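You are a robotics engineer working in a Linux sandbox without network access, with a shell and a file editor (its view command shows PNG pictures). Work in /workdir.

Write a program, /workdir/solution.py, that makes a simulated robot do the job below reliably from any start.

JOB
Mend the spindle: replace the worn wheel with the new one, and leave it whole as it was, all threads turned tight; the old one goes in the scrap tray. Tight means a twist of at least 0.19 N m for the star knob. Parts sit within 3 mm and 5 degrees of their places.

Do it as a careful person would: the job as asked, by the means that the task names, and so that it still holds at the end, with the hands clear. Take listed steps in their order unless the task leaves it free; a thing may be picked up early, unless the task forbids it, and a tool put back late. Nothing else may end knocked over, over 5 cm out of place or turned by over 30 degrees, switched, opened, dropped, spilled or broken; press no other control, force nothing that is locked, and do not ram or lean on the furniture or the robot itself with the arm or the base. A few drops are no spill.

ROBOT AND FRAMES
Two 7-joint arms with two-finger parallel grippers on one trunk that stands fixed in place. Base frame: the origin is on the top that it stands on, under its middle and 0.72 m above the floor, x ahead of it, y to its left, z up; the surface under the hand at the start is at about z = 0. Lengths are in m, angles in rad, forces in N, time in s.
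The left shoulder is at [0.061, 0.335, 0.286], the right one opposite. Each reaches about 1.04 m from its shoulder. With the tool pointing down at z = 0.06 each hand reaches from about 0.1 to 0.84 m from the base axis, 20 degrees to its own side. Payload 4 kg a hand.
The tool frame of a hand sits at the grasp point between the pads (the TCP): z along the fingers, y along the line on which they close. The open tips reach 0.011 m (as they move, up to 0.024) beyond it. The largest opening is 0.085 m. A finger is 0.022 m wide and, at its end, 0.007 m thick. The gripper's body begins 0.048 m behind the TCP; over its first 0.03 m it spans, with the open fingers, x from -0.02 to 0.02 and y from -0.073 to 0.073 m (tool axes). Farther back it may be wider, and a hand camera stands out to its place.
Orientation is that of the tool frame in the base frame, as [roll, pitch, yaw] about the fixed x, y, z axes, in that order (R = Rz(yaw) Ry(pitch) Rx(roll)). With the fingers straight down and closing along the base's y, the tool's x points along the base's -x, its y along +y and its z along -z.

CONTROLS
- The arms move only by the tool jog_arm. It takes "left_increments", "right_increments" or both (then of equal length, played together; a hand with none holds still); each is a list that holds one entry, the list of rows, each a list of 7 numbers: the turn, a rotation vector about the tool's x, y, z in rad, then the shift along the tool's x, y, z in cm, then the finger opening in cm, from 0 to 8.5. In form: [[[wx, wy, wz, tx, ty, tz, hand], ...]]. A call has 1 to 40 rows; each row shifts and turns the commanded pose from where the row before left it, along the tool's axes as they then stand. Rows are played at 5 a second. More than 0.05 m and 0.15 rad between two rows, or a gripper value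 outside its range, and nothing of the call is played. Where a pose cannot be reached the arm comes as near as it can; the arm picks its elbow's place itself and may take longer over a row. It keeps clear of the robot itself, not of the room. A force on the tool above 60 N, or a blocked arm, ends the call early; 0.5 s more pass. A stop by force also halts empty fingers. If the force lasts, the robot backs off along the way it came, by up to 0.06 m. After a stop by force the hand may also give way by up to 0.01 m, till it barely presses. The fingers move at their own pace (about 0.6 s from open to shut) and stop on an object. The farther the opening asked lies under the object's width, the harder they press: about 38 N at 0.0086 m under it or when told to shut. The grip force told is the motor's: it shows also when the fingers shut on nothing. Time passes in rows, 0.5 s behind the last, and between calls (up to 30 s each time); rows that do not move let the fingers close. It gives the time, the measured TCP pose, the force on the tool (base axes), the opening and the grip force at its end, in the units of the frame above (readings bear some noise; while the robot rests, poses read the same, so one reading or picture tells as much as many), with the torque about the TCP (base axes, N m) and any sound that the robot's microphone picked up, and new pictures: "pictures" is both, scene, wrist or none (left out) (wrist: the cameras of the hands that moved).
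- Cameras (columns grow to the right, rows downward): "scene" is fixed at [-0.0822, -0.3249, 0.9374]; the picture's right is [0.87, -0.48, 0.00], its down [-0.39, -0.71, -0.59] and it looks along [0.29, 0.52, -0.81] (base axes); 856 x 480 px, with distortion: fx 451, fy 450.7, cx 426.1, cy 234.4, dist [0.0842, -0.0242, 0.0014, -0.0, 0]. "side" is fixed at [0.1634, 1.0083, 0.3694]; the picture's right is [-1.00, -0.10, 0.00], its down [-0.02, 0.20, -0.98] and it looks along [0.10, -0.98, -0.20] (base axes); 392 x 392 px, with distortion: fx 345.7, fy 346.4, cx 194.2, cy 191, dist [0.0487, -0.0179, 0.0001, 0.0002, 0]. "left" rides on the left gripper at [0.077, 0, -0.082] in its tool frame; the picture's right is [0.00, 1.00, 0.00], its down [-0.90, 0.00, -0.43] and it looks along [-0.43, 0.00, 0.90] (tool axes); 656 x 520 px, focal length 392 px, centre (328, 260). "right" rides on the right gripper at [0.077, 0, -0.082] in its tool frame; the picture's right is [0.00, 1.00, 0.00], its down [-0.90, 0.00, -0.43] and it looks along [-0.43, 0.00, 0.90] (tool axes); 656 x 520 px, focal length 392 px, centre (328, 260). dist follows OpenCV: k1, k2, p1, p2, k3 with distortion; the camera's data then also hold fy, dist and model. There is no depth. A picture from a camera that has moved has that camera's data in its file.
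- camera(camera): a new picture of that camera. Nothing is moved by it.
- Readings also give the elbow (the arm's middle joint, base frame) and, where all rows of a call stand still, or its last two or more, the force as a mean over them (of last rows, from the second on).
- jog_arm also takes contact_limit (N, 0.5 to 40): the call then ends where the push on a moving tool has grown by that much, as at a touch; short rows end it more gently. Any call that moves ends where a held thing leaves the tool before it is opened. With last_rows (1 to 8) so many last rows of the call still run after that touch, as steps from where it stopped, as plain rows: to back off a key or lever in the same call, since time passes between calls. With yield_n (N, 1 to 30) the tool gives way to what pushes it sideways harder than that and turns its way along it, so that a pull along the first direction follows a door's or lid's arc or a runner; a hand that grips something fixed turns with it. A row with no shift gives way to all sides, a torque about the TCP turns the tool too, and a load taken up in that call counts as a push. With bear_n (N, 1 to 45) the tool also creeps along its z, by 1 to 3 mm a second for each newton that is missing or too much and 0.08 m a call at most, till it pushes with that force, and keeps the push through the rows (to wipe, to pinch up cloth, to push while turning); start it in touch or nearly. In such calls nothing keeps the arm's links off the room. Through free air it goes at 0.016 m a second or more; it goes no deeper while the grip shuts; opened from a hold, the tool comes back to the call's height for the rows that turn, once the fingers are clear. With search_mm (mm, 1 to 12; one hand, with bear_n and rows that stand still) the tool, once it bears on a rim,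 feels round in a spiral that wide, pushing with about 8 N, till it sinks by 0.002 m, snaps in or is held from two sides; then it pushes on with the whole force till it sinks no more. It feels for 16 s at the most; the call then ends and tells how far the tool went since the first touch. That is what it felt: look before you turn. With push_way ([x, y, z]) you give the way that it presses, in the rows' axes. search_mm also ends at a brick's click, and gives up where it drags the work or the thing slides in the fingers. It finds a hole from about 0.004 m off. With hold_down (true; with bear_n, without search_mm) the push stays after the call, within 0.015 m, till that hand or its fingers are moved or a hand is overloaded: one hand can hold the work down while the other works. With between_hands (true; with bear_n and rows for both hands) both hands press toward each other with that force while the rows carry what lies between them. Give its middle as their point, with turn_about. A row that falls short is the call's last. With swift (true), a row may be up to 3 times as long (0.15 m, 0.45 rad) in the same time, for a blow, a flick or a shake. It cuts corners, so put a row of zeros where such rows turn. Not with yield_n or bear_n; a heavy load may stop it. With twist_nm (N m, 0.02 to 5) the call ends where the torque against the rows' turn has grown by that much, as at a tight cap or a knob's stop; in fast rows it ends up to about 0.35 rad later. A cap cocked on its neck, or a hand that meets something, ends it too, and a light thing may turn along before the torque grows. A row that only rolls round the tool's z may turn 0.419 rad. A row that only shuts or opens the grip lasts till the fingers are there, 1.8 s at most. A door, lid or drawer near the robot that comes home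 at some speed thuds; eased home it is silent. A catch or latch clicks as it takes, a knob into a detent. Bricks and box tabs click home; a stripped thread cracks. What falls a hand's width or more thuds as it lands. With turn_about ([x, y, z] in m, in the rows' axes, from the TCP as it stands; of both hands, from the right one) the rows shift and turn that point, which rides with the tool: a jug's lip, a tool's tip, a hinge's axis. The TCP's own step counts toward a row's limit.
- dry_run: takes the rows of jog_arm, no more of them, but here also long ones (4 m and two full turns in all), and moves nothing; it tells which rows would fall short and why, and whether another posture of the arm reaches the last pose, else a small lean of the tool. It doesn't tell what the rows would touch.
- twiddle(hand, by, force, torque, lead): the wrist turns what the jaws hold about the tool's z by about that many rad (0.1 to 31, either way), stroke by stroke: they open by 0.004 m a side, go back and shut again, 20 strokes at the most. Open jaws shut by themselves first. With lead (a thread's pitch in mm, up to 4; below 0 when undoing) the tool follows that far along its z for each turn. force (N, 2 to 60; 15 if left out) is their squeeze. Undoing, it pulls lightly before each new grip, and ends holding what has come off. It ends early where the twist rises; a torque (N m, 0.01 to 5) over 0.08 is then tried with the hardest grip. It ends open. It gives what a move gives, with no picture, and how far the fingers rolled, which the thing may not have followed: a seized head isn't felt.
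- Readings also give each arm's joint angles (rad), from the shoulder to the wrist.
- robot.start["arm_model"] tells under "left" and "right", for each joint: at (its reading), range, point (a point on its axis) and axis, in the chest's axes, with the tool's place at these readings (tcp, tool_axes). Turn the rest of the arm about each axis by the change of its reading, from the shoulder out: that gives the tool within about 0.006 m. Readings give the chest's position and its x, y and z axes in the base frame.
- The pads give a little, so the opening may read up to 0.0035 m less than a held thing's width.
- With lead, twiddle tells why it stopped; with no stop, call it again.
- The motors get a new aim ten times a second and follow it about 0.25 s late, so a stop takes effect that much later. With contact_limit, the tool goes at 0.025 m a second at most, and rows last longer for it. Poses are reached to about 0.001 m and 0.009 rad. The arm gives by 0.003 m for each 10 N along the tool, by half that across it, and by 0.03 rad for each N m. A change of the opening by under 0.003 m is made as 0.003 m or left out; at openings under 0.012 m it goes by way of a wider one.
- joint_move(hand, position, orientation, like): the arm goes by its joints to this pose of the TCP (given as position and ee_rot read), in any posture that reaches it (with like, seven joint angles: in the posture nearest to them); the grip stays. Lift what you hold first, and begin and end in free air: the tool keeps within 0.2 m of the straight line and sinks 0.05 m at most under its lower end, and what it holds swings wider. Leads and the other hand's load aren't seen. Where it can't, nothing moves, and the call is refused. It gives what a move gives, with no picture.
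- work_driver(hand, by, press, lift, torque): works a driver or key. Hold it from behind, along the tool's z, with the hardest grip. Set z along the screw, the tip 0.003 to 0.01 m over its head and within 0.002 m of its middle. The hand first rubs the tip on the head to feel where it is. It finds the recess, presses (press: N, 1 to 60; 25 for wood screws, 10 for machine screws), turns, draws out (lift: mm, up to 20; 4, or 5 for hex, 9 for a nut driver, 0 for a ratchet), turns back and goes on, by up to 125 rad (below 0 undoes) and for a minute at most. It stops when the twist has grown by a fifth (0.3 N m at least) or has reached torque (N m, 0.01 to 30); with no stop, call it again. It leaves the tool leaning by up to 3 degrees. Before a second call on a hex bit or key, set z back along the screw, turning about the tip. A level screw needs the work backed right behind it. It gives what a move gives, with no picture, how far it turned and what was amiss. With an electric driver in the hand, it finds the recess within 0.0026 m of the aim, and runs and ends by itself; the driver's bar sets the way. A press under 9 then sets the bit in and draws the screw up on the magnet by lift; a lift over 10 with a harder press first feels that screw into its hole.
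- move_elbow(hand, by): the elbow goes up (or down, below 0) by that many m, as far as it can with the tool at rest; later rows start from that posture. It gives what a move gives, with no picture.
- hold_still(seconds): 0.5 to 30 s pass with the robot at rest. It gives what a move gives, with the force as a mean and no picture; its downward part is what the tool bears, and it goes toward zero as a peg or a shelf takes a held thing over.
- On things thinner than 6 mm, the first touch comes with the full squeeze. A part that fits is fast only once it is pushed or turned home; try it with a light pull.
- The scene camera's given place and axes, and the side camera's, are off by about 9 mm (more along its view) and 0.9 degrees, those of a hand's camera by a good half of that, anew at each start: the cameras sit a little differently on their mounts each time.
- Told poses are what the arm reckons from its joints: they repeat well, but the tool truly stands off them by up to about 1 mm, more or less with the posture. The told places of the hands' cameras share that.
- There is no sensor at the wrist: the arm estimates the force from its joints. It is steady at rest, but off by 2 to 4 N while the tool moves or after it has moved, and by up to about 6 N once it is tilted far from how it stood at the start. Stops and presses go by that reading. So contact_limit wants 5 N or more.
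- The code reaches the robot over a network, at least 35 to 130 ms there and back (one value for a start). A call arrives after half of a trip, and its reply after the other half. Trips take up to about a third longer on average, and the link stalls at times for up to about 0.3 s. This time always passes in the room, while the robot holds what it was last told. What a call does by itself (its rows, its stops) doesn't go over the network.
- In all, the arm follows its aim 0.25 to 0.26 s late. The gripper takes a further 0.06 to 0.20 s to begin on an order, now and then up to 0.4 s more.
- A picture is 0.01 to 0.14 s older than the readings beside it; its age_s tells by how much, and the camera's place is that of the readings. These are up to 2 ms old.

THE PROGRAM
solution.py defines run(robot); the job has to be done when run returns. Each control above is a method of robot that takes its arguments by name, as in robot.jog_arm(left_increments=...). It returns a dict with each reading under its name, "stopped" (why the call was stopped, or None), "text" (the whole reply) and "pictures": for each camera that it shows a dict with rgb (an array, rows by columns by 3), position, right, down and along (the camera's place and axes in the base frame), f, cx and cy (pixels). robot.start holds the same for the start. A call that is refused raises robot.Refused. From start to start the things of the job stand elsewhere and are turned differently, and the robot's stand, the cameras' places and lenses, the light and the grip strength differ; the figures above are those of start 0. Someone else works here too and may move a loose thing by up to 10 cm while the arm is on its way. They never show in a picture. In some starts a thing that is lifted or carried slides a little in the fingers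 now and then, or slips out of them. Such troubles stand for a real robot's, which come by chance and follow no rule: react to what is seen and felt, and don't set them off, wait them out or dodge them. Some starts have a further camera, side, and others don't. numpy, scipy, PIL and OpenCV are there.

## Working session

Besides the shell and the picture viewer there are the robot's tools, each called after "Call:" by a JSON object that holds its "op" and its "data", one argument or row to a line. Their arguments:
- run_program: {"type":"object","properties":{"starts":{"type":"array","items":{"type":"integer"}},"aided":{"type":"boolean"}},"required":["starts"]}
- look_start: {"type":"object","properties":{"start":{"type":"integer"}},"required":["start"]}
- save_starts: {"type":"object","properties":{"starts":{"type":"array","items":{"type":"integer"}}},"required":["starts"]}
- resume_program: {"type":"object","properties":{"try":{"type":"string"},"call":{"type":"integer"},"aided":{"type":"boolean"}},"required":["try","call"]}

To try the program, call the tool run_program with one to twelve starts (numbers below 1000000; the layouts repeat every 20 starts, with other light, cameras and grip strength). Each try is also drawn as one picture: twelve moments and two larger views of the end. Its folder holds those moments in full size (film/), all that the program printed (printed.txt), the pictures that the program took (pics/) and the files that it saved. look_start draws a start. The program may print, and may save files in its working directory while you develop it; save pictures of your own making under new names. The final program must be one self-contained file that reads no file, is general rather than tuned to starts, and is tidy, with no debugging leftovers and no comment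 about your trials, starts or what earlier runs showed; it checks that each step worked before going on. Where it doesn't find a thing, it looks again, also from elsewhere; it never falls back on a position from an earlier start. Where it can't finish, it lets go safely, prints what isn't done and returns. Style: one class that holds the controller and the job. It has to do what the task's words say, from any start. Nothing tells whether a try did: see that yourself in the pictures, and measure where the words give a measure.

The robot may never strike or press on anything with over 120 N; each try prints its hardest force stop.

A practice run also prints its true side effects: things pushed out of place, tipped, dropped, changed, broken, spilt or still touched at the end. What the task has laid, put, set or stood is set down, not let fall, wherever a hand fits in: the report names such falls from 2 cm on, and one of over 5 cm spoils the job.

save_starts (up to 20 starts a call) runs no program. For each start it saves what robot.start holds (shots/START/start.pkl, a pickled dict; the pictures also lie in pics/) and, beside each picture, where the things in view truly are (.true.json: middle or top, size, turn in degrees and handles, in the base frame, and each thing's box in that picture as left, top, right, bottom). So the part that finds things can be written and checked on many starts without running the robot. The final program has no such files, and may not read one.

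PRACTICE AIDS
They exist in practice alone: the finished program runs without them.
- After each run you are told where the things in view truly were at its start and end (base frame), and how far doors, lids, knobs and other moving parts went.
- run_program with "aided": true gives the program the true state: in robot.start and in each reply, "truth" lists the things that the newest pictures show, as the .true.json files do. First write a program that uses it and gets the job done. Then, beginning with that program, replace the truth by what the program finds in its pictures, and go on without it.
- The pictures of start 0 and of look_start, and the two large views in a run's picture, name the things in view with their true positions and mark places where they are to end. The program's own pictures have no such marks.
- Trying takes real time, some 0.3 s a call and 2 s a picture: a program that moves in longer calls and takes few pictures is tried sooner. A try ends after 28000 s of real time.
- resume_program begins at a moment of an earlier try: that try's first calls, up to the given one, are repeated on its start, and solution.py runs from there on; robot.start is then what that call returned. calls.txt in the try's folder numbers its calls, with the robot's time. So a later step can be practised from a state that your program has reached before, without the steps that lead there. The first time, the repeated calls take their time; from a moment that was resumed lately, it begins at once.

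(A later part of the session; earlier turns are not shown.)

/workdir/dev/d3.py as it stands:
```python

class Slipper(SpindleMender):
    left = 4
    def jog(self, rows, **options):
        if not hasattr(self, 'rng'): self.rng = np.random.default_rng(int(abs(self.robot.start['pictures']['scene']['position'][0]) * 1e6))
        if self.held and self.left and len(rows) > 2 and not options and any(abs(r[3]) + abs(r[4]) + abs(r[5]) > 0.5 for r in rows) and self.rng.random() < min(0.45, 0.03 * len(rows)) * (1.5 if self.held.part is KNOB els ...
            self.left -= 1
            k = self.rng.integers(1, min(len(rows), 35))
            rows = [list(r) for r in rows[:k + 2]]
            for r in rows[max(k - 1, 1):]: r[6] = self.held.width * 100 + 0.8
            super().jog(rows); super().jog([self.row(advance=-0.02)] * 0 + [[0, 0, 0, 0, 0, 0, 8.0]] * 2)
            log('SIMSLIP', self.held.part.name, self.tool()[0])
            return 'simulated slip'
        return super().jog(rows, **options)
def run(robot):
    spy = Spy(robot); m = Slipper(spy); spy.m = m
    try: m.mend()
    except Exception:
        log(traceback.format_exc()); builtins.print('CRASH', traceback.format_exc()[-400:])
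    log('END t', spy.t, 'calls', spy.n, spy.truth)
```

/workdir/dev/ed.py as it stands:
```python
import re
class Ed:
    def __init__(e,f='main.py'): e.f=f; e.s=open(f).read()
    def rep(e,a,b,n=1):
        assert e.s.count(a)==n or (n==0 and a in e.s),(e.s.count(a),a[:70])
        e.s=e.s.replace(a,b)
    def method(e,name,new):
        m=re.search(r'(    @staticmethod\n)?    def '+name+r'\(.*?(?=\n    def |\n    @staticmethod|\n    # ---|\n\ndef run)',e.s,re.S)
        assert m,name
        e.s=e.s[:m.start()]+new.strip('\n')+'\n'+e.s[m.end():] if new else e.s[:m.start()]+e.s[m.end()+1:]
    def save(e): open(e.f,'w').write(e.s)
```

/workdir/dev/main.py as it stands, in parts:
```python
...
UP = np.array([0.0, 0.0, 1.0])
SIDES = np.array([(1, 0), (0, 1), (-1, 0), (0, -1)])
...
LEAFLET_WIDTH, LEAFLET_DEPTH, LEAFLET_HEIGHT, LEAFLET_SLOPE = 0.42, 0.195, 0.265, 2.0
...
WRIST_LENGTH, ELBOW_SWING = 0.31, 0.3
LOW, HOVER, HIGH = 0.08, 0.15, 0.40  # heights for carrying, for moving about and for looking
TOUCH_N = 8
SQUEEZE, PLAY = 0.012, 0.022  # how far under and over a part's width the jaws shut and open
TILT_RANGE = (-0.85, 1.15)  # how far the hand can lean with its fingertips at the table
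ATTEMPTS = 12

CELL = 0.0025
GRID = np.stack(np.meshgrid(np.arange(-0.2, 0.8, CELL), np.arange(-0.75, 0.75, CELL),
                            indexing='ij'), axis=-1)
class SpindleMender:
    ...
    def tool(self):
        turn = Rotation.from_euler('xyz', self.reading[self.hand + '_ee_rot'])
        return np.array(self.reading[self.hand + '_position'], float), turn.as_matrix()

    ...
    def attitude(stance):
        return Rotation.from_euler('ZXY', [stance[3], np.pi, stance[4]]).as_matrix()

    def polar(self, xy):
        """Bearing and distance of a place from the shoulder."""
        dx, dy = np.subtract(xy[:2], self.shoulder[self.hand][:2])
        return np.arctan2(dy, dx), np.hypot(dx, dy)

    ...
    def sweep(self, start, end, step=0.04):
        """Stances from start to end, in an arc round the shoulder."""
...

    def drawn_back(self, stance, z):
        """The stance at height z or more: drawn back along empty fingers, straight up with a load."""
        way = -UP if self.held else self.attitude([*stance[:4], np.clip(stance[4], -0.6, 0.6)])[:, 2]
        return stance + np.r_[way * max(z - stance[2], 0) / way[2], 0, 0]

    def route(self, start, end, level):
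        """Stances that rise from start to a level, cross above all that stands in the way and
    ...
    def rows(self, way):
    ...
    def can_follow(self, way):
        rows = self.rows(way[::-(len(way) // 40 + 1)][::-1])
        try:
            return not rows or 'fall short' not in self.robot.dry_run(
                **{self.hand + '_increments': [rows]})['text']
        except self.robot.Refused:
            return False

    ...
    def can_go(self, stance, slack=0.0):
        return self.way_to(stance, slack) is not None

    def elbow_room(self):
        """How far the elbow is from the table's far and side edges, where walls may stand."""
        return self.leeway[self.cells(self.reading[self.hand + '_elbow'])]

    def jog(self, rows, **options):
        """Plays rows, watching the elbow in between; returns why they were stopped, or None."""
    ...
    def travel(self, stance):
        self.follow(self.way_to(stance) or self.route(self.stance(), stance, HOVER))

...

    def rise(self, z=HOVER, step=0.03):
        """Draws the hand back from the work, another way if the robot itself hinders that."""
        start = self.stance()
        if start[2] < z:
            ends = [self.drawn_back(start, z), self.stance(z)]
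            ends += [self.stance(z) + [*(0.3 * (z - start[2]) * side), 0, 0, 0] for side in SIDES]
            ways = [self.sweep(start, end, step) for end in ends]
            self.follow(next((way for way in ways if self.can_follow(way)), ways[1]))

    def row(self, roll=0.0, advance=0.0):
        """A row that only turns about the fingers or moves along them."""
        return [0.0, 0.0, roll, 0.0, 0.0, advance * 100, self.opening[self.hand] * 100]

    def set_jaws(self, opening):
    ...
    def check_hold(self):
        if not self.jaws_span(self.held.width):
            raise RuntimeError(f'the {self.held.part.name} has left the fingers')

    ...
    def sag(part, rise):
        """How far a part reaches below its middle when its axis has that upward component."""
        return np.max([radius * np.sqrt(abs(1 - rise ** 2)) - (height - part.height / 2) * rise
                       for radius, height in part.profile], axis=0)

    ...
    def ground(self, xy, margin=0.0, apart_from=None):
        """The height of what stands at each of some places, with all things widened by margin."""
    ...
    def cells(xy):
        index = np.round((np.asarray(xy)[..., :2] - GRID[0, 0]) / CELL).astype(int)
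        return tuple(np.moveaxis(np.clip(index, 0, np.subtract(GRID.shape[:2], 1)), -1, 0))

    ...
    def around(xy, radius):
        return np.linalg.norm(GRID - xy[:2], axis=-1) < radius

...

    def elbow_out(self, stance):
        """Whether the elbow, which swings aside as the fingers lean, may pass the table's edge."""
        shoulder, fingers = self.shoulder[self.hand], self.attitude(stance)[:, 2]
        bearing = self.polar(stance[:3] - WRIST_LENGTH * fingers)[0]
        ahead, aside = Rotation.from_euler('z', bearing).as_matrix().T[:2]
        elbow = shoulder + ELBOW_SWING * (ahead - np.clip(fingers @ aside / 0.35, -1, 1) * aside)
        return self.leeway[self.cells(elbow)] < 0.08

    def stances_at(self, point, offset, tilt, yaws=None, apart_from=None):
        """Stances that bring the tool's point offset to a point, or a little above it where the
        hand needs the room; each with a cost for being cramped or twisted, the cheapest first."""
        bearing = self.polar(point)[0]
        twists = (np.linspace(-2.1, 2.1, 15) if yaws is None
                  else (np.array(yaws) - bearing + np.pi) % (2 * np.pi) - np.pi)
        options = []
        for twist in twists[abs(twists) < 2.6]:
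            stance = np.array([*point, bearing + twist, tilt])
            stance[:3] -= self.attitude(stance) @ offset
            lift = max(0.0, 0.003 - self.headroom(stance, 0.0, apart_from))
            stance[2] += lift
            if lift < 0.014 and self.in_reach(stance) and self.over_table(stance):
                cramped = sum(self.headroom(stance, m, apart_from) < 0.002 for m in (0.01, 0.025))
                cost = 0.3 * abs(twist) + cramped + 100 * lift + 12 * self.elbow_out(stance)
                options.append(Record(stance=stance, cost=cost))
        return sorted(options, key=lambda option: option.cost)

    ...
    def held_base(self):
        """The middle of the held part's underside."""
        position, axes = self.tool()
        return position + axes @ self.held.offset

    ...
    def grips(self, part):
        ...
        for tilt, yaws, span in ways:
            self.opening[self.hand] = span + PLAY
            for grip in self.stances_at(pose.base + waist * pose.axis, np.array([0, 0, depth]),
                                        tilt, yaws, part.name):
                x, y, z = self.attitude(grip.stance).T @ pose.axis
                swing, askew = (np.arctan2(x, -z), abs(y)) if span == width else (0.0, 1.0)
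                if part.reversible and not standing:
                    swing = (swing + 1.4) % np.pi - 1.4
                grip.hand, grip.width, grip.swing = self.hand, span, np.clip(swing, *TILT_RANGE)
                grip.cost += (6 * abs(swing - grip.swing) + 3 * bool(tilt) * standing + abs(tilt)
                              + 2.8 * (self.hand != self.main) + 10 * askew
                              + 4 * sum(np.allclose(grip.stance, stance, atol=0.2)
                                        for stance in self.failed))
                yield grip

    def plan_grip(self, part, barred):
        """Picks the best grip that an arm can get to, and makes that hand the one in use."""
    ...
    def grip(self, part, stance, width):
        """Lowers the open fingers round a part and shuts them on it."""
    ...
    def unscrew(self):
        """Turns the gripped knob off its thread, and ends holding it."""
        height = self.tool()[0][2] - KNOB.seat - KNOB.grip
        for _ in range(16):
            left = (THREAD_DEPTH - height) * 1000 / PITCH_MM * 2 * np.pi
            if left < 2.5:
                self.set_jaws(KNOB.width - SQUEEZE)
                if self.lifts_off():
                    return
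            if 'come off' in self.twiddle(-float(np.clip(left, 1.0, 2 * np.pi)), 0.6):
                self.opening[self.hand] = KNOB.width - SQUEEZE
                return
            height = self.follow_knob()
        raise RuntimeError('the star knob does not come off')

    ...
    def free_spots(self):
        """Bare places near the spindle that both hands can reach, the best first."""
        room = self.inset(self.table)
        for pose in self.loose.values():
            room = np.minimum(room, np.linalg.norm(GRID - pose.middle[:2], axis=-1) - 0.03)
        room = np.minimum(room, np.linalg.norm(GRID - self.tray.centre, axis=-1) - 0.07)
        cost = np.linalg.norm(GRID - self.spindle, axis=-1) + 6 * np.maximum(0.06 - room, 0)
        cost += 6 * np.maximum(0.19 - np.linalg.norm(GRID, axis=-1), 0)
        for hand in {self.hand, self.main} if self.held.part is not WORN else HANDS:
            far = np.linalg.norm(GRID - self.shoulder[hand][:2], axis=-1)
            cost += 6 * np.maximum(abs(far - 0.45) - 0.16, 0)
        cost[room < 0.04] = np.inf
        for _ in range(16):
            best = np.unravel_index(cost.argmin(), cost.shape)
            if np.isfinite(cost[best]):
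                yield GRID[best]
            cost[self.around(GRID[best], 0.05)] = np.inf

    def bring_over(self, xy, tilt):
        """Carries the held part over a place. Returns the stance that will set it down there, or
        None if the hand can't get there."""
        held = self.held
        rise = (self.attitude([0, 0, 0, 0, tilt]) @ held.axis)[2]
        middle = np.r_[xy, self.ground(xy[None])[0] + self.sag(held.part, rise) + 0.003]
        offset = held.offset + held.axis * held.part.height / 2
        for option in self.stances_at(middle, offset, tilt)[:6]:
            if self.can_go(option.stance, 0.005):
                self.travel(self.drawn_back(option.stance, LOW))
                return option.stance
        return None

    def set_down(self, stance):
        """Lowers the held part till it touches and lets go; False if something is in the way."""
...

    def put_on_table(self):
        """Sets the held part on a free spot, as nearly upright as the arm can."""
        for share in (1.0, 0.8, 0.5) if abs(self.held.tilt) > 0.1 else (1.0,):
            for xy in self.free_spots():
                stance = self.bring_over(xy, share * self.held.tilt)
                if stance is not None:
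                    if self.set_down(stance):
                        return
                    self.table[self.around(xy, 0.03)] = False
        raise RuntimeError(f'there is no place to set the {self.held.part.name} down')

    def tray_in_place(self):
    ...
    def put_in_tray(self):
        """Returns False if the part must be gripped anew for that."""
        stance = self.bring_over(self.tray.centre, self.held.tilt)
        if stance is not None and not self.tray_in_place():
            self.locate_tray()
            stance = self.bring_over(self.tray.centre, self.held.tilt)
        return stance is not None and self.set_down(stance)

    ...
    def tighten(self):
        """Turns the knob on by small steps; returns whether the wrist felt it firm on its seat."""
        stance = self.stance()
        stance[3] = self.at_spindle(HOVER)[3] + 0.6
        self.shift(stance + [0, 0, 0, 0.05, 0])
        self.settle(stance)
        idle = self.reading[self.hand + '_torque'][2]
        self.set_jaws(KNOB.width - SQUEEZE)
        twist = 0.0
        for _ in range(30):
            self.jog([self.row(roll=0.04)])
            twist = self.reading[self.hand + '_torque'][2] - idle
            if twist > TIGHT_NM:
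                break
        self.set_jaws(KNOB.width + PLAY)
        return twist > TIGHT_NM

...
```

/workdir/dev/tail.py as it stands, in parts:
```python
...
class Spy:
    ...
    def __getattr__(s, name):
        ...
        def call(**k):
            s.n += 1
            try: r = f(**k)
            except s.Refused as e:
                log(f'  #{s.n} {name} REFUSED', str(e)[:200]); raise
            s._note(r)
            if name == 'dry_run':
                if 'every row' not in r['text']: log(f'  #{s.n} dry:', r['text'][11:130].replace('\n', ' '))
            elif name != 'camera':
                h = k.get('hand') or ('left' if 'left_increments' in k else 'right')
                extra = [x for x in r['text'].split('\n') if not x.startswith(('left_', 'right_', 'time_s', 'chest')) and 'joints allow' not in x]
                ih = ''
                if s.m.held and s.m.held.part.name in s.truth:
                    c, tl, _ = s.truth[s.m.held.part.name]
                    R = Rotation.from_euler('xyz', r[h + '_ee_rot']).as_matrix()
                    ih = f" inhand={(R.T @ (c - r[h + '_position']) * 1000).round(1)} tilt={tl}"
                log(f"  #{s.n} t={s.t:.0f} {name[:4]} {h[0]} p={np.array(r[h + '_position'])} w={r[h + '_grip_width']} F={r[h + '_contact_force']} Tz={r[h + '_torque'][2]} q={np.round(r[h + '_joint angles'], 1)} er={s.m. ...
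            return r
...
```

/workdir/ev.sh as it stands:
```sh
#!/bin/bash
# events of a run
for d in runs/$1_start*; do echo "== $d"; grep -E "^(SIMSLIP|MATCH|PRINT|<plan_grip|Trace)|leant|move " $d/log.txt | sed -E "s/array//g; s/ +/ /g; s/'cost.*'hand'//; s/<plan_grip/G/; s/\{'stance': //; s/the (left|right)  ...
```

View /workdir/v.png

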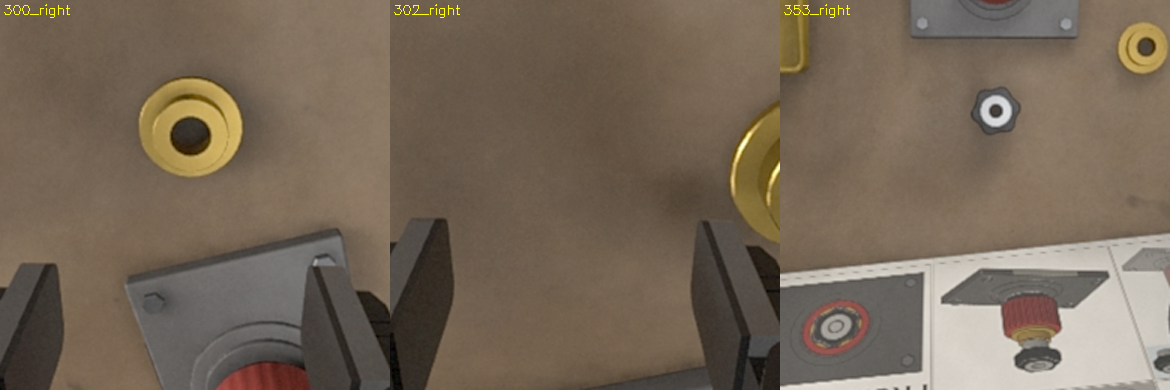

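```bash
cd /workdir; grep -n -B7 -A6 "force" runs/026_start55/log.txt | sed -E 's/array//g; s/ +/ /g' | cut -c1-260 | head -40; ls runs/026_start55/film
```

```text
147- #188 t=417 jog_ l p=[ 0.2426 -0.0291 0.1233] w=0.0403 F=[0.2, 0.4, -0.6] Tz=-0.03 q=[ 1.5 0.5 0.5 1.9 -0.4 0.8 -2.3] er=0.45 
148- #189 t=418 jog_ l p=[ 0.2426 -0.029 0.1267] w=0.0403 F=[-0.5, -0.7, -2.1] Tz=0.0 q=[ 1.5 0.5 0.5 1.9 -0.3 0.8 -2.3] er=0.44 
149- #190 t=420 jog_ l p=[ 0.2426 -0.0293 0.1412] w=0.0403 F=[-0.4, 1.1, -1.1] Tz=-0.2 q=[ 1.5 0.5 0.6 1.9 -0.3 0.8 -2.4] er=0.44 inhand=[-0.8 0.3 22.2] tilt=1 
150->put_on_table
151- #193 t=423 jog_ l p=[ 0.3038 -0.0331 0.1001] w=0.0403 F=[-1.6, 0.6, -1.2] Tz=-0.18 q=[ 1.1 0.6 0.2 1.8 -0.1 0.7 -1. ] er=0.44 inhand=[-0. 0.8 22.1] tilt=1 
152- #194 t=425 jog_ l p=[ 0.352 -0.0304 0.08 ] w=0.0403 F=[-1.6, 0.8, -1.6] Tz=-0.04 q=[ 0.8 0.7 -0.2 1.8 0.1 0.7 -0.1] er=0.42 inhand=[-0.3 -0.3 23. ] tilt=0 
153->set_down [ 0.3525 -0.03 0.037 -0.8997 0. ]
154: #195 t=428 jog_ l p=[ 0.3524 -0.0303 0.0353] w=0.0403 F=[-1.0, -0.3, 1.9] Tz=0.24 q=[ 0.8 0.7 -0.1 1.8 0.2 0.6 -0.1] er=0.44 inhand=[-0.5 0.1 22.3] tilt=0 ["stopped in row 12 (left hand): the force on the tool changed by as much as was asked; the commande
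155- #196 t=429 jog_ l p=[ 0.3525 -0.0303 0.0352] w=0.0524 F=[-0.7, -0.5, 1.5] Tz=0.24 q=[ 0.8 0.7 -0.1 1.8 0.2 0.6 -0.1] er=0.44 
156- #198 t=431 jog_ l p=[ 0.3524 -0.0295 0.1502] w=0.0524 F=[-0.5, 0.0, -1.2] Tz=-0.02 q=[ 0.8 0.5 -0.2 1.7 0.1 0.9 -0.1] er=0.39 
157-<set_down [ 0.3525 -0.03 0.037 -0.8997 0. ] = True
158-<measure star knob = [ 0.3521 -0.0297 0. ]
159-<is_at star knob = True
160->take_loose star knob set()
--
170- #210 t=439 jog_ l p=[ 0.3518 -0.0291 0.0336] w=0.0623 F=[-0.7, 0.0, 0.6] Tz=0.07 q=[ 0.8 0.7 -0.1 1.8 0.2 0.6 -0.1] er=0.44 
171- #211 t=439 jog_ l p=[ 0.3519 -0.0292 0.0337] w=0.0623 F=[-0.7, 0.0, 0.6] Tz=0.07 q=[ 0.8 0.7 -0.1 1.8 0.2 0.6 -0.1] er=0.44 
172- #212 t=441 jog_ l p=[ 0.3519 -0.0292 0.0337] w=0.0403 F=[-0.7, 0.2, 0.5] Tz=0.07 q=[ 0.8 0.7 -0.1 1.8 0.2 0.6 -0.1] er=0.44 
173->note_grip
174-HELD star knob [-0. 0.1 33.6] 0 true (([ 1.3, -0.3, 33.7]), 0)
175- #215 t=442 jog_ l p=[ 0.3513 -0.0293 0.0805] w=0.0403 F=[-0.5, 0.2, -2.0] Tz=-0.05 q=[ 0.8 0.6 -0.2 1.8 0.1 0.7 -0.1] er=0.42 inhand=[ 0.9 -0.1 20.5] tilt=0 
176- #218 t=445 jog_ l p=[0.2462 0.0208 0.0804] w=0.0403 F=[-0.8, 1.0, 0.1] Tz=0.0 q=[ 0.9 0.5 -0.2 2.1 0.2 0.6 -0.2] er=0.39 inhand=[ 1.3 -0.3 20.4] tilt=1 
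177: #219 t=448 jog_ l p=[0.2467 0.0202 0.044 ] w=0.0403 F=[-1.2, 0.1, 0.1] Tz=0.02 q=[ 0.9 0.6 -0.2 2.1 0.2 0.4 -0.2] er=0.42 inhand=[ 1.2 0.4 21. ] tilt=0 ["stopped in row 10 (left hand): the force on the tool changed by as much as was asked; the commanded p
178- #220 t=449 jog_ l p=[0.2468 0.0202 0.044 ] w=0.0657 F=[-1.0, -0.3, -0.4] Tz=0.02 q=[ 0.9 0.6 -0.2 2.1 0.2 0.4 -0.2] er=0.42 
179- #222 t=451 jog_ l p=[0.2467 0.0197 0.15 ] w=0.0657 F=[-1.1, 0.2, 0.1] Tz=-0.07 q=[ 0.8 0.4 -0.3 2. 0.1 0.8 -0.1] er=0.35 
180-SIMSLIP star knob 0 0 p
181->carry star knob table
182->search star knob
183- #223 t=452 jog_ l p=[0.2466 0.0198 0.1499] w=0.0851 F=[-1.5, -0.5, -0.4] Tz=-0.08 q=[ 0.8 0.4 -0.3 2. 0.1 0.8 -0.1] er=0.35 
--
380- #255 t=496 jog_ l p=[0.247 0.0201 0.0442] w=0.0399 F=[-0.4, -1.3, -0.4] Tz=0.07 q=[ 0.8 0.6 -0.3 2.1 0.3 0.5 0.3] er=0.41 
381->note_grip
382-HELD star knob [-0.2 0.1 33.7] 0.0 true (([ 1.1, -0. , 34.2]), 0)
383- #258 t=497 jog_ l p=[0.2469 0.0204 0.0805] w=0.0399 F=[-1.1, 1.0, -1.1] Tz=-0.13 q=[ 0.8 0.5 -0.3 2.1 0.3 0.6 0.3] er=0.39 inhand=[ 0.4 -0.1 21.5] tilt=0 
384->put_on_table
385- #261 t=500 jog_ l p=[ 0.3532 -0.0309 0.0792] w=0.0399 F=[-1.0, -0.9, -0.9] Tz=0.09 q=[ 0.8 0.7 -0.1 1.8 0.1 0.7 -0.1] er=0.42 inhand=[ 0.6 -0.5 21.2] tilt=0 
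386->set_down [ 0.3527 -0.0301 0.0367 -0.8997 0. ]
387: #262 t=503 jog_ l p=[ 0.3522 -0.0303 0.034 ] w=0.0399 F=[-1.0, -0.2, -1.0] Tz=0.12 q=[ 0.8 0.7 -0.1 1.8 0.1 0.6 -0.1] er=0.44 inhand=[ 1.1 -0.3 21. ] tilt=1 ["stopped in row 11 (left hand): the force on the tool changed by as much as was asked; the comman
388- #263 t=504 jog_ l p=[ 0.3522 -0.0303 0.034 ] w=0.0521 F=[-0.8, -0.6, -1.5] Tz=0.11 q=[ 0.8 0.7 -0.1 1.8 0.1 0.6 -0.1] er=0.44 
389- #265 t=506 jog_ l p=[ 0.3519 -0.0307 0.1491] w=0.0521 F=[0.3, -0.4, -0.8] Tz=-0.05 q=[ 0.8 0.5 -0.1 1.7 0.1 0.9 -0.1] er=0.39 
00_0s.png
01_31s.png
02_67s.png
03_92s.png
04_220s.png
05_351s.png
06_485s.png
07_600s.png
08_841s.png
09_1052s.png
10_1364s.png
11_1479s.png
```

```bash
cd /workdir; grep -n -B6 -A5 -E "above 60|force on the tool (was|rose|of|exceed)|[67][0-9] N" runs/026_start55/log.txt | sed -E 's/array//g; s/ +/ /g' | cut -c1-330 | head -24; grep SURVEY -A1 runs/026_start55/log.txt | tail -2 | sed -E 's/array//g; s/ +/ /g' | cut -c1-700
```

```text
3014- #917 t=1280 jog_ l p=[ 0.1607 -0.1259 0.121 ] w=0.0422 F=[-3.0, 2.1, -4.1] Tz=0.3 q=[ 0.2 1.5 -1.3 1.5 0.2 1.2 1.7] er=0.29 inhand=[10.1 -0.4 17.8] tilt=80 
3015- #918 t=1281 jog_ l p=[ 0.1608 -0.1263 0.0799] w=0.0422 F=[-2.2, 2.4, -1.7] Tz=0.44 q=[ 0.2 1.5 -1.2 1.5 0.2 1.1 1.8] er=0.29 inhand=[10.2 0.1 17.8] tilt=80 
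3016->set_down [ 0.1607 -0.1256 0.0274 -2.9064 1.15 ]
3017- #919 t=1284 jog_ l p=[ 0.1605 -0.1254 0.0225] w=0.0422 F=[-1.7, 2.0, -2.5] Tz=0.36 q=[ 0.3 1.6 -1.2 1.4 0.3 1.1 1.8] er=0.29 inhand=[ 9.9 -0.8 17.8] tilt=81 ["stopped in row 13 (left hand): the force on the tool changed by as much as was asked; the commanded pose now lies on the row's line, as far along as the tool got"]
3018- !!MOVED clamping flange (([ 0.141, -0.131, 0.024]), 81, 119.0) -> (([ 0.113, -0.137, 0.007]), 180, 45.0)
3019- #920 t=1286 jog_ l p=[ 0.1567 -0.1279 0.0228] w=0.0627 F=[-8.2, -4.5, -2.5] Tz=0.55 q=[ 0.3 1.6 -1.2 1.4 0.3 1.1 1.8] er=0.29 
3020: #922 t=1287 jog_ l p=[ 0.1591 -0.1316 0.0445] w=0.0604 F=[-2.8, 2.2, -2.4] Tz=0.38 q=[ 0.2 1.6 -1.2 1.4 0.3 1.1 1.8] er=0.29 ['stops so far: 1, the hardest at 63 N', 'stopped in row 2 (left hand): the force on the tool passed its limit at 63 N (the readings are from after the stop); the commanded pose is now the measured o
3021:PRINT clamping flange: the left hand stopped on its way: stopped in row 2 (left hand): the force on the tool passed its limit at 63 N (the readings are from after the stop); the commanded pose is now the measured one
3022->back_off
3023: #923 t=1288 jog_ l p=[ 0.1565 -0.1325 0.0442] w=0.0718 F=[-7.4, -1.9, -5.1] Tz=0.59 q=[ 0.2 1.6 -1.2 1.4 0.3 1.1 1.8] er=0.29 ['stops so far: 1, the hardest at 63 N']
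3024: #925 t=1289 jog_ l p=[ 0.1764 -0.1284 0.0687] w=0.073 F=[-3.7, 2.5, -3.1] Tz=0.56 q=[ 0.2 1.6 -1.2 1.4 0.2 1.2 1.8] er=0.29 ['stops so far: 1, the hardest at 63 N']
3025: #926 t=1290 jog_ l p=[ 0.1918 -0.1245 0.0927] w=0.073 F=[-3.6, 1.7, -2.8] Tz=0.54 q=[ 0.2 1.5 -1.2 1.4 0.2 1.2 1.8] er=0.29 ['stops so far: 1, the hardest at 63 N']
3026: #927 t=1291 jog_ l p=[ 0.2079 -0.1206 0.1155] w=0.073 F=[-2.5, 2.3, -2.4] Tz=0.63 q=[ 0.2 1.5 -1.3 1.4 0.2 1.3 1.8] er=0.29 ['stops so far: 1, the hardest at 63 N']
3027: #928 t=1292 jog_ l p=[ 0.223 -0.1164 0.139 ] w=0.073 F=[-2.8, 2.8, -2.4] Tz=0.57 q=[ 0.2 1.5 -1.3 1.3 0.2 1.3 1.8] er=0.29 ['stops so far: 1, the hardest at 63 N']
3028: #929 t=1293 jog_ l p=[ 0.231 -0.1137 0.1511] w=0.073 F=[-2.4, 3.1, -3.1] Tz=0.53 q=[ 0.2 1.5 -1.3 1.3 0.2 1.4 1.8] er=0.29 ['stops so far: 1, the hardest at 63 N']
3029->search clamping flange
3030: #930 t=1294 jog_ l p=[ 0.2309 -0.1137 0.1511] w=0.0851 F=[-2.4, 3.1, -3.2] Tz=0.52 q=[ 0.2 1.5 -1.3 1.3 0.2 1.4 1.8] er=0.29 ['stops so far: 1, the hardest at 63 N']
3031->go_home
3032: #931 t=1295 jog_ l p=[ 0.23 -0.1135 0.1998] w=0.0851 F=[-1.7, 3.0, -1.3] Tz=0.46 q=[ 0.2 1.2 -1.3 1.4 0.2 1.3 1.6] er=0.31 ['stops so far: 1, the hardest at 63 N']
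3033: #932 t=1296 jog_ l p=[ 0.231 -0.114 0.2755] w=0.0851 F=[-1.9, 0.8, -0.9] Tz=0.06 q=[ 0.3 0.9 -1.3 1.3 0.3 1.4 1.5] er=0.33 ['stops so far: 1, the hardest at 63 N']
3034: #933 t=1297 jog_ l p=[ 0.2305 -0.1137 0.3497] w=0.0851 F=[-0.2, 0.5, 0.7] Tz=0.04 q=[ 0.5 0.7 -1.2 1.2 0.4 1.6 1.3] er=0.36 ['stops so far: 1, the hardest at 63 N']
3035: #934 t=1298 jog_ l p=[ 0.2308 -0.1136 0.3993] w=0.0851 F=[-0.4, 0.0, 0.3] Tz=0.09 q=[ 0.7 0.6 -1.1 1. 0.5 1.8 1.3] er=0.38 ['stops so far: 1, the hardest at 63 N']
3036: #935 t=1302 join l p=[0.3565 0.394 0.4002] w=0.0851 F=[0.1, -0.6, -0.8] Tz=0.04 q=[-0.3 -0. -0.1 1.6 -0. 1.6 0. ] er=0.24 ['stops so far: 1, the hardest at 63 N']
3037->examine clamping flange [ 0.146 -0.1284 0.026 ]
SURVEY [ 0.2424 -0.0297] {'centre': '[ 0.2662 -0.2462]', 'axes': '[[1. 0.]\n [0. 1.]]', 'half': '[0.0562 0.0687]'} {'centre': '[ 0.2424 -0.0297]', 'axes': '[[ 0.0408 0.9992]\n [-0.9992 0.0408]]', 'half': '[0.065 0.05 ]'} {'new wheel': ([0.3556, 0.1294, 0. ])} {'foot': '[0.445 0.0688]', 'axes': '[[ 0.9898 0.1423]\n [ 0.1423 -0.9898]]', 'half': '0.21089467'} 
 TRUE {'spacer ring': (([ 0.243, -0.03 , 0.024]), 0, -90.0), 'new wheel': (([0.353, 0.129, 0.018]), 0, 97.0), 'clamping flange': (([ 0.243, -0.03 , 0.071]), 0, -90.0), 'star knob': (([ 0.243, -0.03 , 0.091]), 0, -90.0), 'worn wheel': (([ 0.243, -0.03 , 0.046]), 0, -90.0), 'leaflet': (([0.536, 0.082, 0.133]), 0, -81.0), 'scrap tray': (([ 0.268, -0.25 , 0.013]), 0, -90.0)}
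```

```bash
cd /workdir/dev && cat > p1.py <<'EOF'
from ed import Ed
e=Ed()
e.method('drawn_back', '''
    def drawn_back(self, stance, z):
        """The stance at height z or more: straight up, or back along empty, steep fingers."""
        way = -UP if self.held or abs(stance[4]) > 0.65 else self.attitude(stance)[:, 2]
        return stance + np.r_[way * max(z - stance[2], 0) / way[2], 0, 0]
''')
e.method('elbow_room', '''
    def elbow_room(self, elbow=None):
        """How far the elbow is from the leaflet and from the table's far and side edges, where
        walls may stand."""
        elbow = np.array(self.reading[self.hand + '_elbow']) if elbow is None else elbow
        room = self.leeway[self.cells(elbow)]
        if self.leaflet:
            back, aside = (elbow[:2] - self.leaflet.foot) @ self.leaflet.axes.T
            gaps = [min(elbow[2], LEAFLET_HEIGHT) / LEAFLET_SLOPE - back,
                    abs(aside) - self.leaflet.half, elbow[2] - LEAFLET_HEIGHT]
            room = min(room, np.linalg.norm(np.maximum(gaps, 0)))
        return room
''')
e.method('rise', '''
    def rise(self, z=HOVER, step=0.03):
        """Draws the hand up from the work; aslant if the robot or something else hinders that."""
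        for slant in (0, 0), self.tool()[1][:2, 2] * -1.2, *0.3 * SIDES:
            start = self.stance()
            way = self.sweep(start, start + (z - start[2]) * np.r_[slant, 1, 0, 0], step)
            if start[2] > z - 0.005 or (self.can_follow(way) and not self.jog(
                    self.rows(way), contact_limit=BUMP_N)):
                return
            if self.held:
                self.check_hold()
        raise RuntimeError(f'the {self.hand} hand does not get clear of the work')
''')
e.rep("TOUCH_N = 8\n", "TOUCH_N, BUMP_N = 8, 20\n")
e.method('elbow_out', '''
    def elbow_cost(self, stance):
        """The elbow swings out and down as the fingers lean sideways, at worst into something."""
        shoulder, fingers = self.shoulder[self.hand], self.attitude(stance)[:, 2]
        bearing = self.polar(stance[:3] - WRIST_LENGTH * fingers)[0]
        ahead, aside = Rotation.from_euler('z', bearing).as_matrix().T[:2]
        swing = np.clip(fingers @ aside / 0.35, -1, 1)
        elbow = shoulder + ELBOW_SWING * (ahead - swing * aside + np.sqrt(1 - swing ** 2) * UP)
        return 3 * abs(fingers @ aside) + 12 * (self.elbow_room(elbow) < 0.08)
''')
e.rep("100 * lift + 12 * self.elbow_out(stance)", "100 * lift + self.elbow_cost(stance)")
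e.rep('''                grip.hand, grip.width, grip.swing = self.hand, span, np.clip(swing, *TILT_RANGE)
                grip.cost += (6 * abs(swing - grip.swing) + 3 * bool(tilt) * standing + abs(tilt)
                              + 2.8 * (self.hand != self.main) + 10 * askew
''','''                grip.hand, grip.width, grip.swing = self.hand, span, np.clip(swing, *TILT_RANGE)
                lean = abs(swing - grip.swing)
                if lean > TOPPLE:  # it would fall back, so it is only taken to a roomier place
                    grip.swing, lean = tilt, 2.2
                grip.cost += (6 * lean + 10 * askew + 3 * bool(tilt) * standing
                              + abs(tilt) * (10 if self.place[part.name] == 'tray' else 1)
                              + 2.8 * (self.hand != self.main)
''')
e.rep("ATTEMPTS = 12\n", "TOPPLE = 1.25  # the greatest lean from which a part that is let go may still fall upright\nATTEMPTS = 12\n")
e.rep('''        """Bare places near the spindle that both hands can reach, the best first."""''','''        """Bare places near the spindle and within reach, each with a cost."""''')
e.rep('''        for _ in range(16):
            best = np.unravel_index(cost.argmin(), cost.shape)
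            if np.isfinite(cost[best]):
                yield GRID[best]
''','''        for _ in range(30):
            best = np.unravel_index(cost.argmin(), cost.shape)
            if np.isfinite(cost[best]):
                yield GRID[best], 10 * cost[best]
''')
e.method('bring_over', '''
    def bring_over(self, spots, tilt):
        """Carries the held part over the best of some places. Returns the stance that will set it
        down there, or None if the hand can get to none."""
        held, options = self.held, []
        rise = (self.attitude([0, 0, 0, 0, tilt]) @ held.axis)[2]
        offset = held.offset + held.axis * held.part.height / 2
        for xy, cost in spots:
            middle = np.r_[xy, self.ground(xy[None])[0] + self.sag(held.part, rise) + 0.003]
            options += [(cost + option.cost, option.stance)
                        for option in self.stances_at(middle, offset, tilt)[:6]]
        for _, stance in sorted(options, key=lambda option: option[0]):
            if self.can_go(stance, 0.005):
                self.travel(self.drawn_back(stance, LOW))
                return stance
        return None
''')
e.method('put_on_table', '''
    def put_on_table(self):
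        """Sets the held part on a spot not used before, as nearly upright as the arm can."""
        for share in (1.0, 1.0, 0.8, 0.5):
            stance = self.bring_over(self.free_spots(), share * self.held.tilt)
            if stance is not None:
                self.table[self.around(self.held_base(), 0.02)] = False
                if self.set_down(stance):
                    return
        raise RuntimeError(f'there is no place to set the {self.held.part.name} down')
''')
e.rep("self.bring_over(self.tray.centre, self.held.tilt)", "self.bring_over([(self.tray.centre, 0)], self.held.tilt)", 2)
e.save()
EOF
python3 p1.py && python3 -c "import main" && awk 'length>100{print FILENAME": "FNR": "length}' main.py
```

```text
main.py: 413: 101
main.py: 524: 101
main.py: 537: 104
main.py: 575: 101
main.py: 701: 107
main.py: 739: 102
main.py: 795: 103
main.py: 971: 101
main.py: 1268: 104
main.py: 1273: 102
```

```bash
cd /workdir/dev && sed -i "s/er={s.m.leeway\[s.m.cells(r\[h + '_elbow'\])\]:.2f}/er={s.m.elbow_room(np.array(r[h + '_elbow'])):.2f}/" tail.py && grep -c "elbow_room" tail.py && cat main.py tail.py d3.py > ../solution.py
```

```text
1
```

Call:
{"op": "run_program", "data": {
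  "starts": [6,7,8,10,11,14],
  "aided": true
}}

```text
start 6: the program ran to its end; ended at 1177 s after 669 calls; force stops 0; side effects: none; picture: runs/028_start6/film.png
truly, at the start (base frame, m): spacer ring middle [0.243, -0.03, 0.024], turned -90.0 degrees; new wheel middle [0.22, 0.145, 0.018], turned 68.0 degrees; clamping flange middle [0.243, -0.03, 0.071], turned -90.0 degrees; star knob middle [0.243, -0.03, 0.091], turned -90.0 degrees; worn wheel middle [0.243, -0.03, 0.046], turned -90.0 degrees; scrap tray top [0.268, -0.25, 0.004], turned -90.0 degrees; leaflet middle [0.573, -0.053, 0.133], turned -89.0 degrees; scrap tray middle [0.268, -0.25, 0.013], turned -90.0 degrees
truly, at the end (base frame, m): spacer ring middle [0.243, -0.03, 0.024], turned -90.0 degrees; new wheel middle [0.242, -0.03, 0.046], turned 73.0 degrees; clamping flange middle [0.243, -0.03, 0.071], turned -108.0 degrees; star knob middle [0.243, -0.03, 0.091], turned -170.0 degrees; worn wheel middle [0.269, -0.247, 0.022], turned -72.0 degrees; scrap tray top [0.268, -0.25, 0.004], turned -90.0 degrees
star knob: the left hand stopped on its way: simulated slip
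worn wheel: the left hand stopped on its way: simulated slip
new wheel: the right hand stopped on its way: simulated slip
new wheel: the left hand stopped on its way: simulated slip
The spindle is mended and the worn wheel is in the scrap tray.

start 7: the program ran to its end; ended at 1265 s after 691 calls; force stops 0; side effects: none; picture: runs/028_start7/film.png
truly, at the start (base frame, m): spacer ring middle [0.243, 0.02, 0.024], turned -90.0 degrees; new wheel middle [0.298, 0.22, 0.018], turned 35.0 degrees; clamping flange middle [0.243, 0.02, 0.071], turned -90.0 degrees; star knob middle [0.243, 0.02, 0.091], turned -90.0 degrees; worn wheel middle [0.243, 0.02, 0.046], turned -90.0 degrees; scrap tray top [0.268, -0.2, 0.004], turned -90.0 degrees; leaflet middle [0.535, 0.059, 0.133], turned -94.0 degrees; scrap tray middle [0.268, -0.2, 0.013], turned -90.0 degrees
truly, at the end (base frame, m): spacer ring middle [0.243, 0.02, 0.024], turned -90.0 degrees; new wheel middle [0.243, 0.021, 0.046], turned 65.0 degrees; clamping flange middle [0.243, 0.02, 0.071], turned -96.0 degrees; star knob middle [0.243, 0.02, 0.091], turned -134.0 degrees; worn wheel middle [0.271, -0.202, 0.022], turned -90.0 degrees; scrap tray top [0.268, -0.2, 0.004], turned -90.0 degrees
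star knob: the right hand stopped on its way: simulated slip
new wheel: the right hand stopped on its way: simulated slip
clamping flange: the right hand stopped on its way: simulated slip
clamping flange: the fingers missed the clamping flange
star knob: the right hand stopped on its way: simulated slip
The spindle is mended and the worn wheel is in the scrap tray.

start 8: the program ran to its end; ended at 1382 s after 844 calls; force stops 0; side effects: none; picture: runs/028_start8/film.png
truly, at the start (base frame, m): spacer ring middle [0.243, 0.02, 0.024], turned -90.0 degrees; new wheel middle [0.221, 0.171, 0.018], turned 52.0 degrees; clamping flange middle [0.243, 0.02, 0.071], turned -90.0 degrees; star knob middle [0.243, 0.02, 0.091], turned -90.0 degrees; worn wheel middle [0.243, 0.02, 0.046], turned -90.0 degrees; scrap tray top [0.268, -0.2, 0.004], turned -90.0 degrees; leaflet middle [0.519, -0.071, 0.133], turned -107.0 degrees; scrap tray middle [0.268, -0.2, 0.013], turned -90.0 degrees
truly, at the end (base frame, m): spacer ring middle [0.243, 0.02, 0.024], turned -91.0 degrees; new wheel middle [0.243, 0.02, 0.046], turned -12.0 degrees; clamping flange middle [0.243, 0.02, 0.071], turned -92.0 degrees; star knob middle [0.243, 0.02, 0.091], turned -143.0 degrees; worn wheel middle [0.268, -0.198, 0.022], turned -21.0 degrees; scrap tray top [0.268, -0.2, 0.004], turned -90.0 degrees
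star knob: the right hand stopped on its way: simulated slip
worn wheel: the right hand stopped on its way: simulated slip
new wheel: the right hand stopped on its way: simulated slip
new wheel: the right hand stopped on its way: simulated slip
The spindle is mended and the worn wheel is in the scrap tray.

start 10: the program ran to its end; ended at 1662 s after 948 calls; force stops 0; side effects: none; picture: runs/028_start10/film.png
truly, at the start (base frame, m): new wheel middle [0.321, 0.217, 0.018], turned 8.0 degrees; clamping flange middle [0.193, 0.07, 0.071], turned -90.0 degrees; star knob middle [0.193, 0.07, 0.091], turned -90.0 degrees; worn wheel middle [0.193, 0.07, 0.046], turned -90.0 degrees; scrap tray top [0.218, -0.15, 0.004], turned -90.0 degrees; leaflet middle [0.504, 0.023, 0.133], turned -84.0 degrees; scrap tray middle [0.218, -0.15, 0.013], turned -90.0 degrees
truly, at the end (base frame, m): spacer ring middle [0.193, 0.07, 0.024], turned -90.0 degrees; new wheel middle [0.193, 0.07, 0.046], turned 3.0 degrees; clamping flange middle [0.193, 0.07, 0.071], turned 168.0 degrees; star knob middle [0.193, 0.07, 0.091], turned 133.0 degrees; worn wheel middle [0.219, -0.158, 0.022], turned 4.0 degrees; scrap tray top [0.219, -0.158, 0.004], turned -87.0 degrees
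star knob: the left hand stopped on its way: simulated slip
worn wheel: the left hand stopped on its way: simulated slip
worn wheel: the left hand stopped on its way: simulated slip
clamping flange: the clamping flange is not where it was
star knob: the left hand stopped on its way: simulated slip
The spindle is mended and the worn wheel is in the scrap tray.

start 11: the program ran to its end; ended at 1135 s after 685 calls; force stops 0; side effects: none; picture: runs/028_start11/film.png
truly, at the start (base frame, m): spacer ring middle [0.243, 0.02, 0.024], turned -90.0 degrees; new wheel middle [0.338, 0.23, 0.018], turned 73.0 degrees; clamping flange middle [0.243, 0.02, 0.071], turned -90.0 degrees; star knob middle [0.243, 0.02, 0.091], turned -90.0 degrees; worn wheel middle [0.243, 0.02, 0.046], turned -90.0 degrees; scrap tray top [0.268, -0.2, 0.004], turned -90.0 degrees; leaflet middle [0.561, -0.081, 0.133], turned -101.0 degrees; scrap tray middle [0.268, -0.2, 0.013], turned -90.0 degrees
truly, at the end (base frame, m): spacer ring middle [0.243, 0.02, 0.024], turned -90.0 degrees; new wheel middle [0.243, 0.02, 0.046], turned -172.0 degrees; clamping flange middle [0.243, 0.02, 0.071], turned -90.0 degrees; star knob middle [0.243, 0.02, 0.091], turned -164.0 degrees; worn wheel middle [0.269, -0.198, 0.022], turned -99.0 degrees; scrap tray top [0.268, -0.2, 0.004], turned -90.0 degrees
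new wheel: the left hand stopped on its way: simulated slip
star knob: the left hand stopped on its way: simulated slip
The spindle is mended and the worn wheel is in the scrap tray.

start 14: the program ran to its end; ended at 1365 s after 820 calls; force stops 0; side effects: none; picture: runs/028_start14/film.png
truly, at the start (base frame, m): spacer ring middle [0.193, 0.02, 0.024], turned -90.0 degrees; new wheel middle [0.28, 0.185, 0.018], turned -25.0 degrees; clamping flange middle [0.193, 0.02, 0.071], turned -90.0 degrees; star knob middle [0.193, 0.02, 0.091], turned -90.0 degrees; worn wheel middle [0.193, 0.02, 0.046], turned -90.0 degrees; scrap tray top [0.218, -0.2, 0.004], turned -90.0 degrees; leaflet middle [0.522, 0.029, 0.133], turned -84.0 degrees; scrap tray middle [0.218, -0.2, 0.013], turned -90.0 degrees
truly, at the end (base frame, m): spacer ring middle [0.193, 0.02, 0.024], turned -90.0 degrees; new wheel middle [0.194, 0.02, 0.046], turned -9.0 degrees; clamping flange middle [0.193, 0.02, 0.071], turned -92.0 degrees; star knob middle [0.193, 0.02, 0.091], turned 166.0 degrees; worn wheel middle [0.218, -0.195, 0.022], turned -109.0 degrees; scrap tray top [0.218, -0.2, 0.004], turned -90.0 degrees
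worn wheel: the right hand stopped on its way: simulated slip
worn wheel: the right hand stopped on its way: no reach
worn wheel: the right hand stopped on its way: no reach
worn wheel: the right hand stopped on its way: no reach
worn wheel: the right hand stopped on its way: no reach
worn wheel: the right hand stopped on its way: no reach
worn wheel: the left hand stopped on its way: simulated slip
new wheel: the right hand stopped on its way: simulated slip
star knob: the right hand stopped on its way: simulated slip
The spindle is mended and the worn wheel is in the scrap tray.
```

```bash
cd /workdir; ./ev.sh 028 150 | sed -n '/start14/,/start6/p' | head -40; grep -n -B8 "no reach" runs/028_start14/log.txt | sed -E 's/array//g; s/ +/ /g' | cut -c1-250 | head -24
```

```text
== runs/028_start14
SIMSLIP worn wheel [0.299 0.096 0.0789]
MATCH worn wheel 3 score 0.07 tilt 90 true (90, ([0.3 , 0.094, 0.027]), ([-77., -59., 63.]))
MATCH worn wheel 3 score 0.05 tilt 90 true (90, ([0.3 , 0.094, 0.027]), ([-76., -37., -5.]))
MATCH worn wheel 3 score 0.39 tilt 92 true (90, ([0.3 , 0.094, 0.027]), ([0., 1., 1.]))
G worn wheel = '[ 0.3011 0.0955 0.0318 0.4344 -0.3 ]', : 'right', 'width': '0.054', 'swing': '1.15'}
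PRINT worn wheel: : no reach
PRINT worn wheel: : no reach
PRINT worn wheel: : no reach
PRINT worn wheel: : no reach
PRINT worn wheel: : no reach
MATCH worn wheel 3 score 0.54 tilt 2 true (0, ([0.328, 0.103, 0.018]), ([-0., 1., 0.]))
G worn wheel = '[ 0.3274 0.1039 0.03 -1.0115 0. ]', : 'left', 'width': '0.054', 'swing': '0.0'}
SIMSLIP worn wheel [ 0.3102 -0.038 0.0796]
MATCH worn wheel 3 score 0.09 tilt 88 true (90, ([ 0.326, -0.043, 0.027]), ([-101., 51., 61.]))
MATCH worn wheel 3 score 0.05 tilt 88 true (90, ([ 0.326, -0.043, 0.027]), ([-101., 30., -0.]))
MATCH worn wheel 3 score 0.38 tilt 91 true (90, ([ 0.326, -0.043, 0.027]), ([1., 0., 0.]))
G worn wheel = '[ 0.3262 -0.0404 0.0303 1.9275 -0.6 ]', : 'right', 'width': '0.054', 'swing': '0.9906751206933397'}
MATCH worn wheel 3 score 0.53 tilt 0 true (180, ([ 0.351, -0.057, 0.018]), ([1., 1., 1.]))
G worn wheel = '[ 0.3512 -0.0557 0.03 -0.929 0. ]', : 'left', 'width': '0.054', 'swing': '0.0'}
G new wheel = '[0.2837 0.1875 0.03 1.1656 0. ]', : 'right', 'width': '0.054', 'swing': '0.0'}
SIMSLIP new wheel [0.2433 0.1198 0.0797]
MATCH new wheel 3 score 0.00 tilt 102 true (0, ([0.275, 0.165, 0.018]), ([-129., -191., 35.]))
MATCH new wheel 3 score 0.00 tilt 102 true (0, ([0.275, 0.165, 0.018]), ([-129., -191., 28.]))
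MATCH new wheel 3 score 0.75 tilt 0 true (0, ([0.275, 0.165, 0.018]), ([0., 1., 1.]))
G new wheel = '[0.2748 0.1662 0.03 0.8652 0. ]', : 'right', 'width': '0.054', 'swing': '0.0'}
G clamping flange = '[0.1924 0.1538 0.0295 1.3055 0. ]', : 'right', 'width': '0.03', 'swing': '0.0'}
G star knob = '[0.3052 0.0216 0.034 0.9677 0. ]', : 'right', 'width': '0.04', 'swing': '6.162975822039155e-33'}
SIMSLIP star knob [0.2611 0.0268 0.112 ]
MATCH star knob 3 score 0.20 tilt 5 true (0, ([0.274, 0.03 , 0.013]), ([-79., -7., 50.]))
MATCH star knob 3 score 0.74 tilt 2 true (0, ([0.274, 0.03 , 0.013]), ([0., 1., 0.]))
G star knob = '[0.2743 0.0313 0.0345 0.7408 0. ]', : 'right', 'width': '0.04', 'swing': '-6.162975822039155e-33'}
PRINT The spindle is mended and the worn wheel is in the scrap tray.
== runs/028_start6
730- #278 t=518 jog_ r p=[0.3006 0.0953 0.0316] w=0.0764 F=[-1.3, -3.0, -1.1] Tz=-0.05 q=[ 0.9 0.9 -0.1 1.4 -0. 1.1 -0.5] er=0.40 
731- #279 t=519 jog_ r p=[0.3017 0.0953 0.0317] w=0.0528 F=[-1.7, -2.1, -1.3] Tz=0.04 q=[ 0.9 0.9 -0.2 1.4 -0. 1.1 -0.5] er=0.40 
732- #281 t=521 jog_ r p=[0.3007 0.0952 0.08 ] w=0.0528 F=[-2.3, -3.8, -2.2] Tz=-0.19 q=[ 0.9 0.9 -0.2 1.4 -0. 1.2 -0.5] er=0.42 inhand=[-0.5 0.4 5.4] tilt=90 
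733->put_on_table
734- #283 t=524 jog_ r p=[0.3046 0.0978 0.1504] w=0.0528 F=[-3.7, -3.8, 0.2] Tz=-0.06 q=[ 0.9 0.6 -0.1 1.5 0. 1.1 -0.6] er=0.46 inhand=[-1.2 -0.1 5.5] tilt=78 
735- #284 t=525 jog_ r p=[0.3147 0.1017 0.1502] w=0.0528 F=[-0.5, -1.9, -2.1] Tz=0.04 q=[ 1.2 0.4 0.1 2. 0.4 0.4 -0.8] er=0.42 inhand=[-1.5 0.6 6.1] tilt=48 
736- #285 t=527 jog_ r p=[0.323 0.1051 0.15 ] w=0.0528 F=[-3.5, 0.7, -1.2] Tz=-0.18 q=[ 1.7 0.6 0.8 2.4 0.4 -0.6 -0.7] er=0.50 inhand=[-1.9 0.4 5.4] tilt=25 
737- #286 t=529 jog_ r p=[0.3275 0.1067 0.1503] w=0.0528 F=[-2.9, -0.3, -0.1] Tz=-0.18 q=[ 1. 0.7 -0.1 2.5 -0.1 -1.1 0. ] er=0.48 inhand=[-1.7 0.3 5.7] tilt=12 ['right hand out of reach, approached as far as the arm can: row 3 (row 3: joint 4 at its 
738:PRINT worn wheel: the right hand stopped on its way: no reach
739->back_off
740->put_on_table
741- #288 t=531 jog_ r p=[0.3271 0.1069 0.1507] w=0.0528 F=[-2.5, 1.6, -0.2] Tz=-0.23 q=[ 0.8 0.7 -0.3 2.5 -0.1 -1.2 0.2] er=0.44 inhand=[-2.1 0.7 5.9] tilt=11 ['right hand out of reach, approached as far as the arm can: row 1 (row 1: joint 4 at its 
742:PRINT worn wheel: the right hand stopped on its way: no reach
743->back_off
744->put_on_table
745- #290 t=533 jog_ r p=[0.3276 0.1068 0.1505] w=0.0528 F=[-2.2, 0.1, 0.3] Tz=-0.07 q=[ 0.6 0.8 -0.6 2.5 -0.2 -1.2 0.4] er=0.38 inhand=[-2.1 0.3 5.6] tilt=10 ['right hand out of reach, approached as far as the arm can: row 1 (row 1: joint 4 at its e
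746:PRINT worn wheel: the right hand stopped on its way: no reach
747->back_off
748->put_on_table
749- #292 t=535 jog_ r p=[0.3282 0.1073 0.1511] w=0.0528 F=[-1.9, 0.5, 1.2] Tz=-0.02 q=[ 0.5 0.9 -0.7 2.5 -0.3 -1.3 0.5] er=0.35 inhand=[-1.9 0.9 5.2] tilt=10 ['right hand out of reach, approached as far as the arm can: row 1 (row 1: joint 4 at its e
750:PRINT worn wheel: the right hand stopped on its way: no reach
751->back_off
752->put_on_table
753- #294 t=536 jog_ r p=[0.3286 0.1075 0.1509] w=0.0528 F=[-2.1, 0.1, 0.0] Tz=-0.07 q=[ 0.4 1. -0.9 2.5 -0.3 -1.4 0.7] er=0.31 inhand=[-1.6 0.1 5.5] tilt=10 ['right hand out of reach, approached as far as the arm can: row 1 (row 1: joint 4 at its en
```

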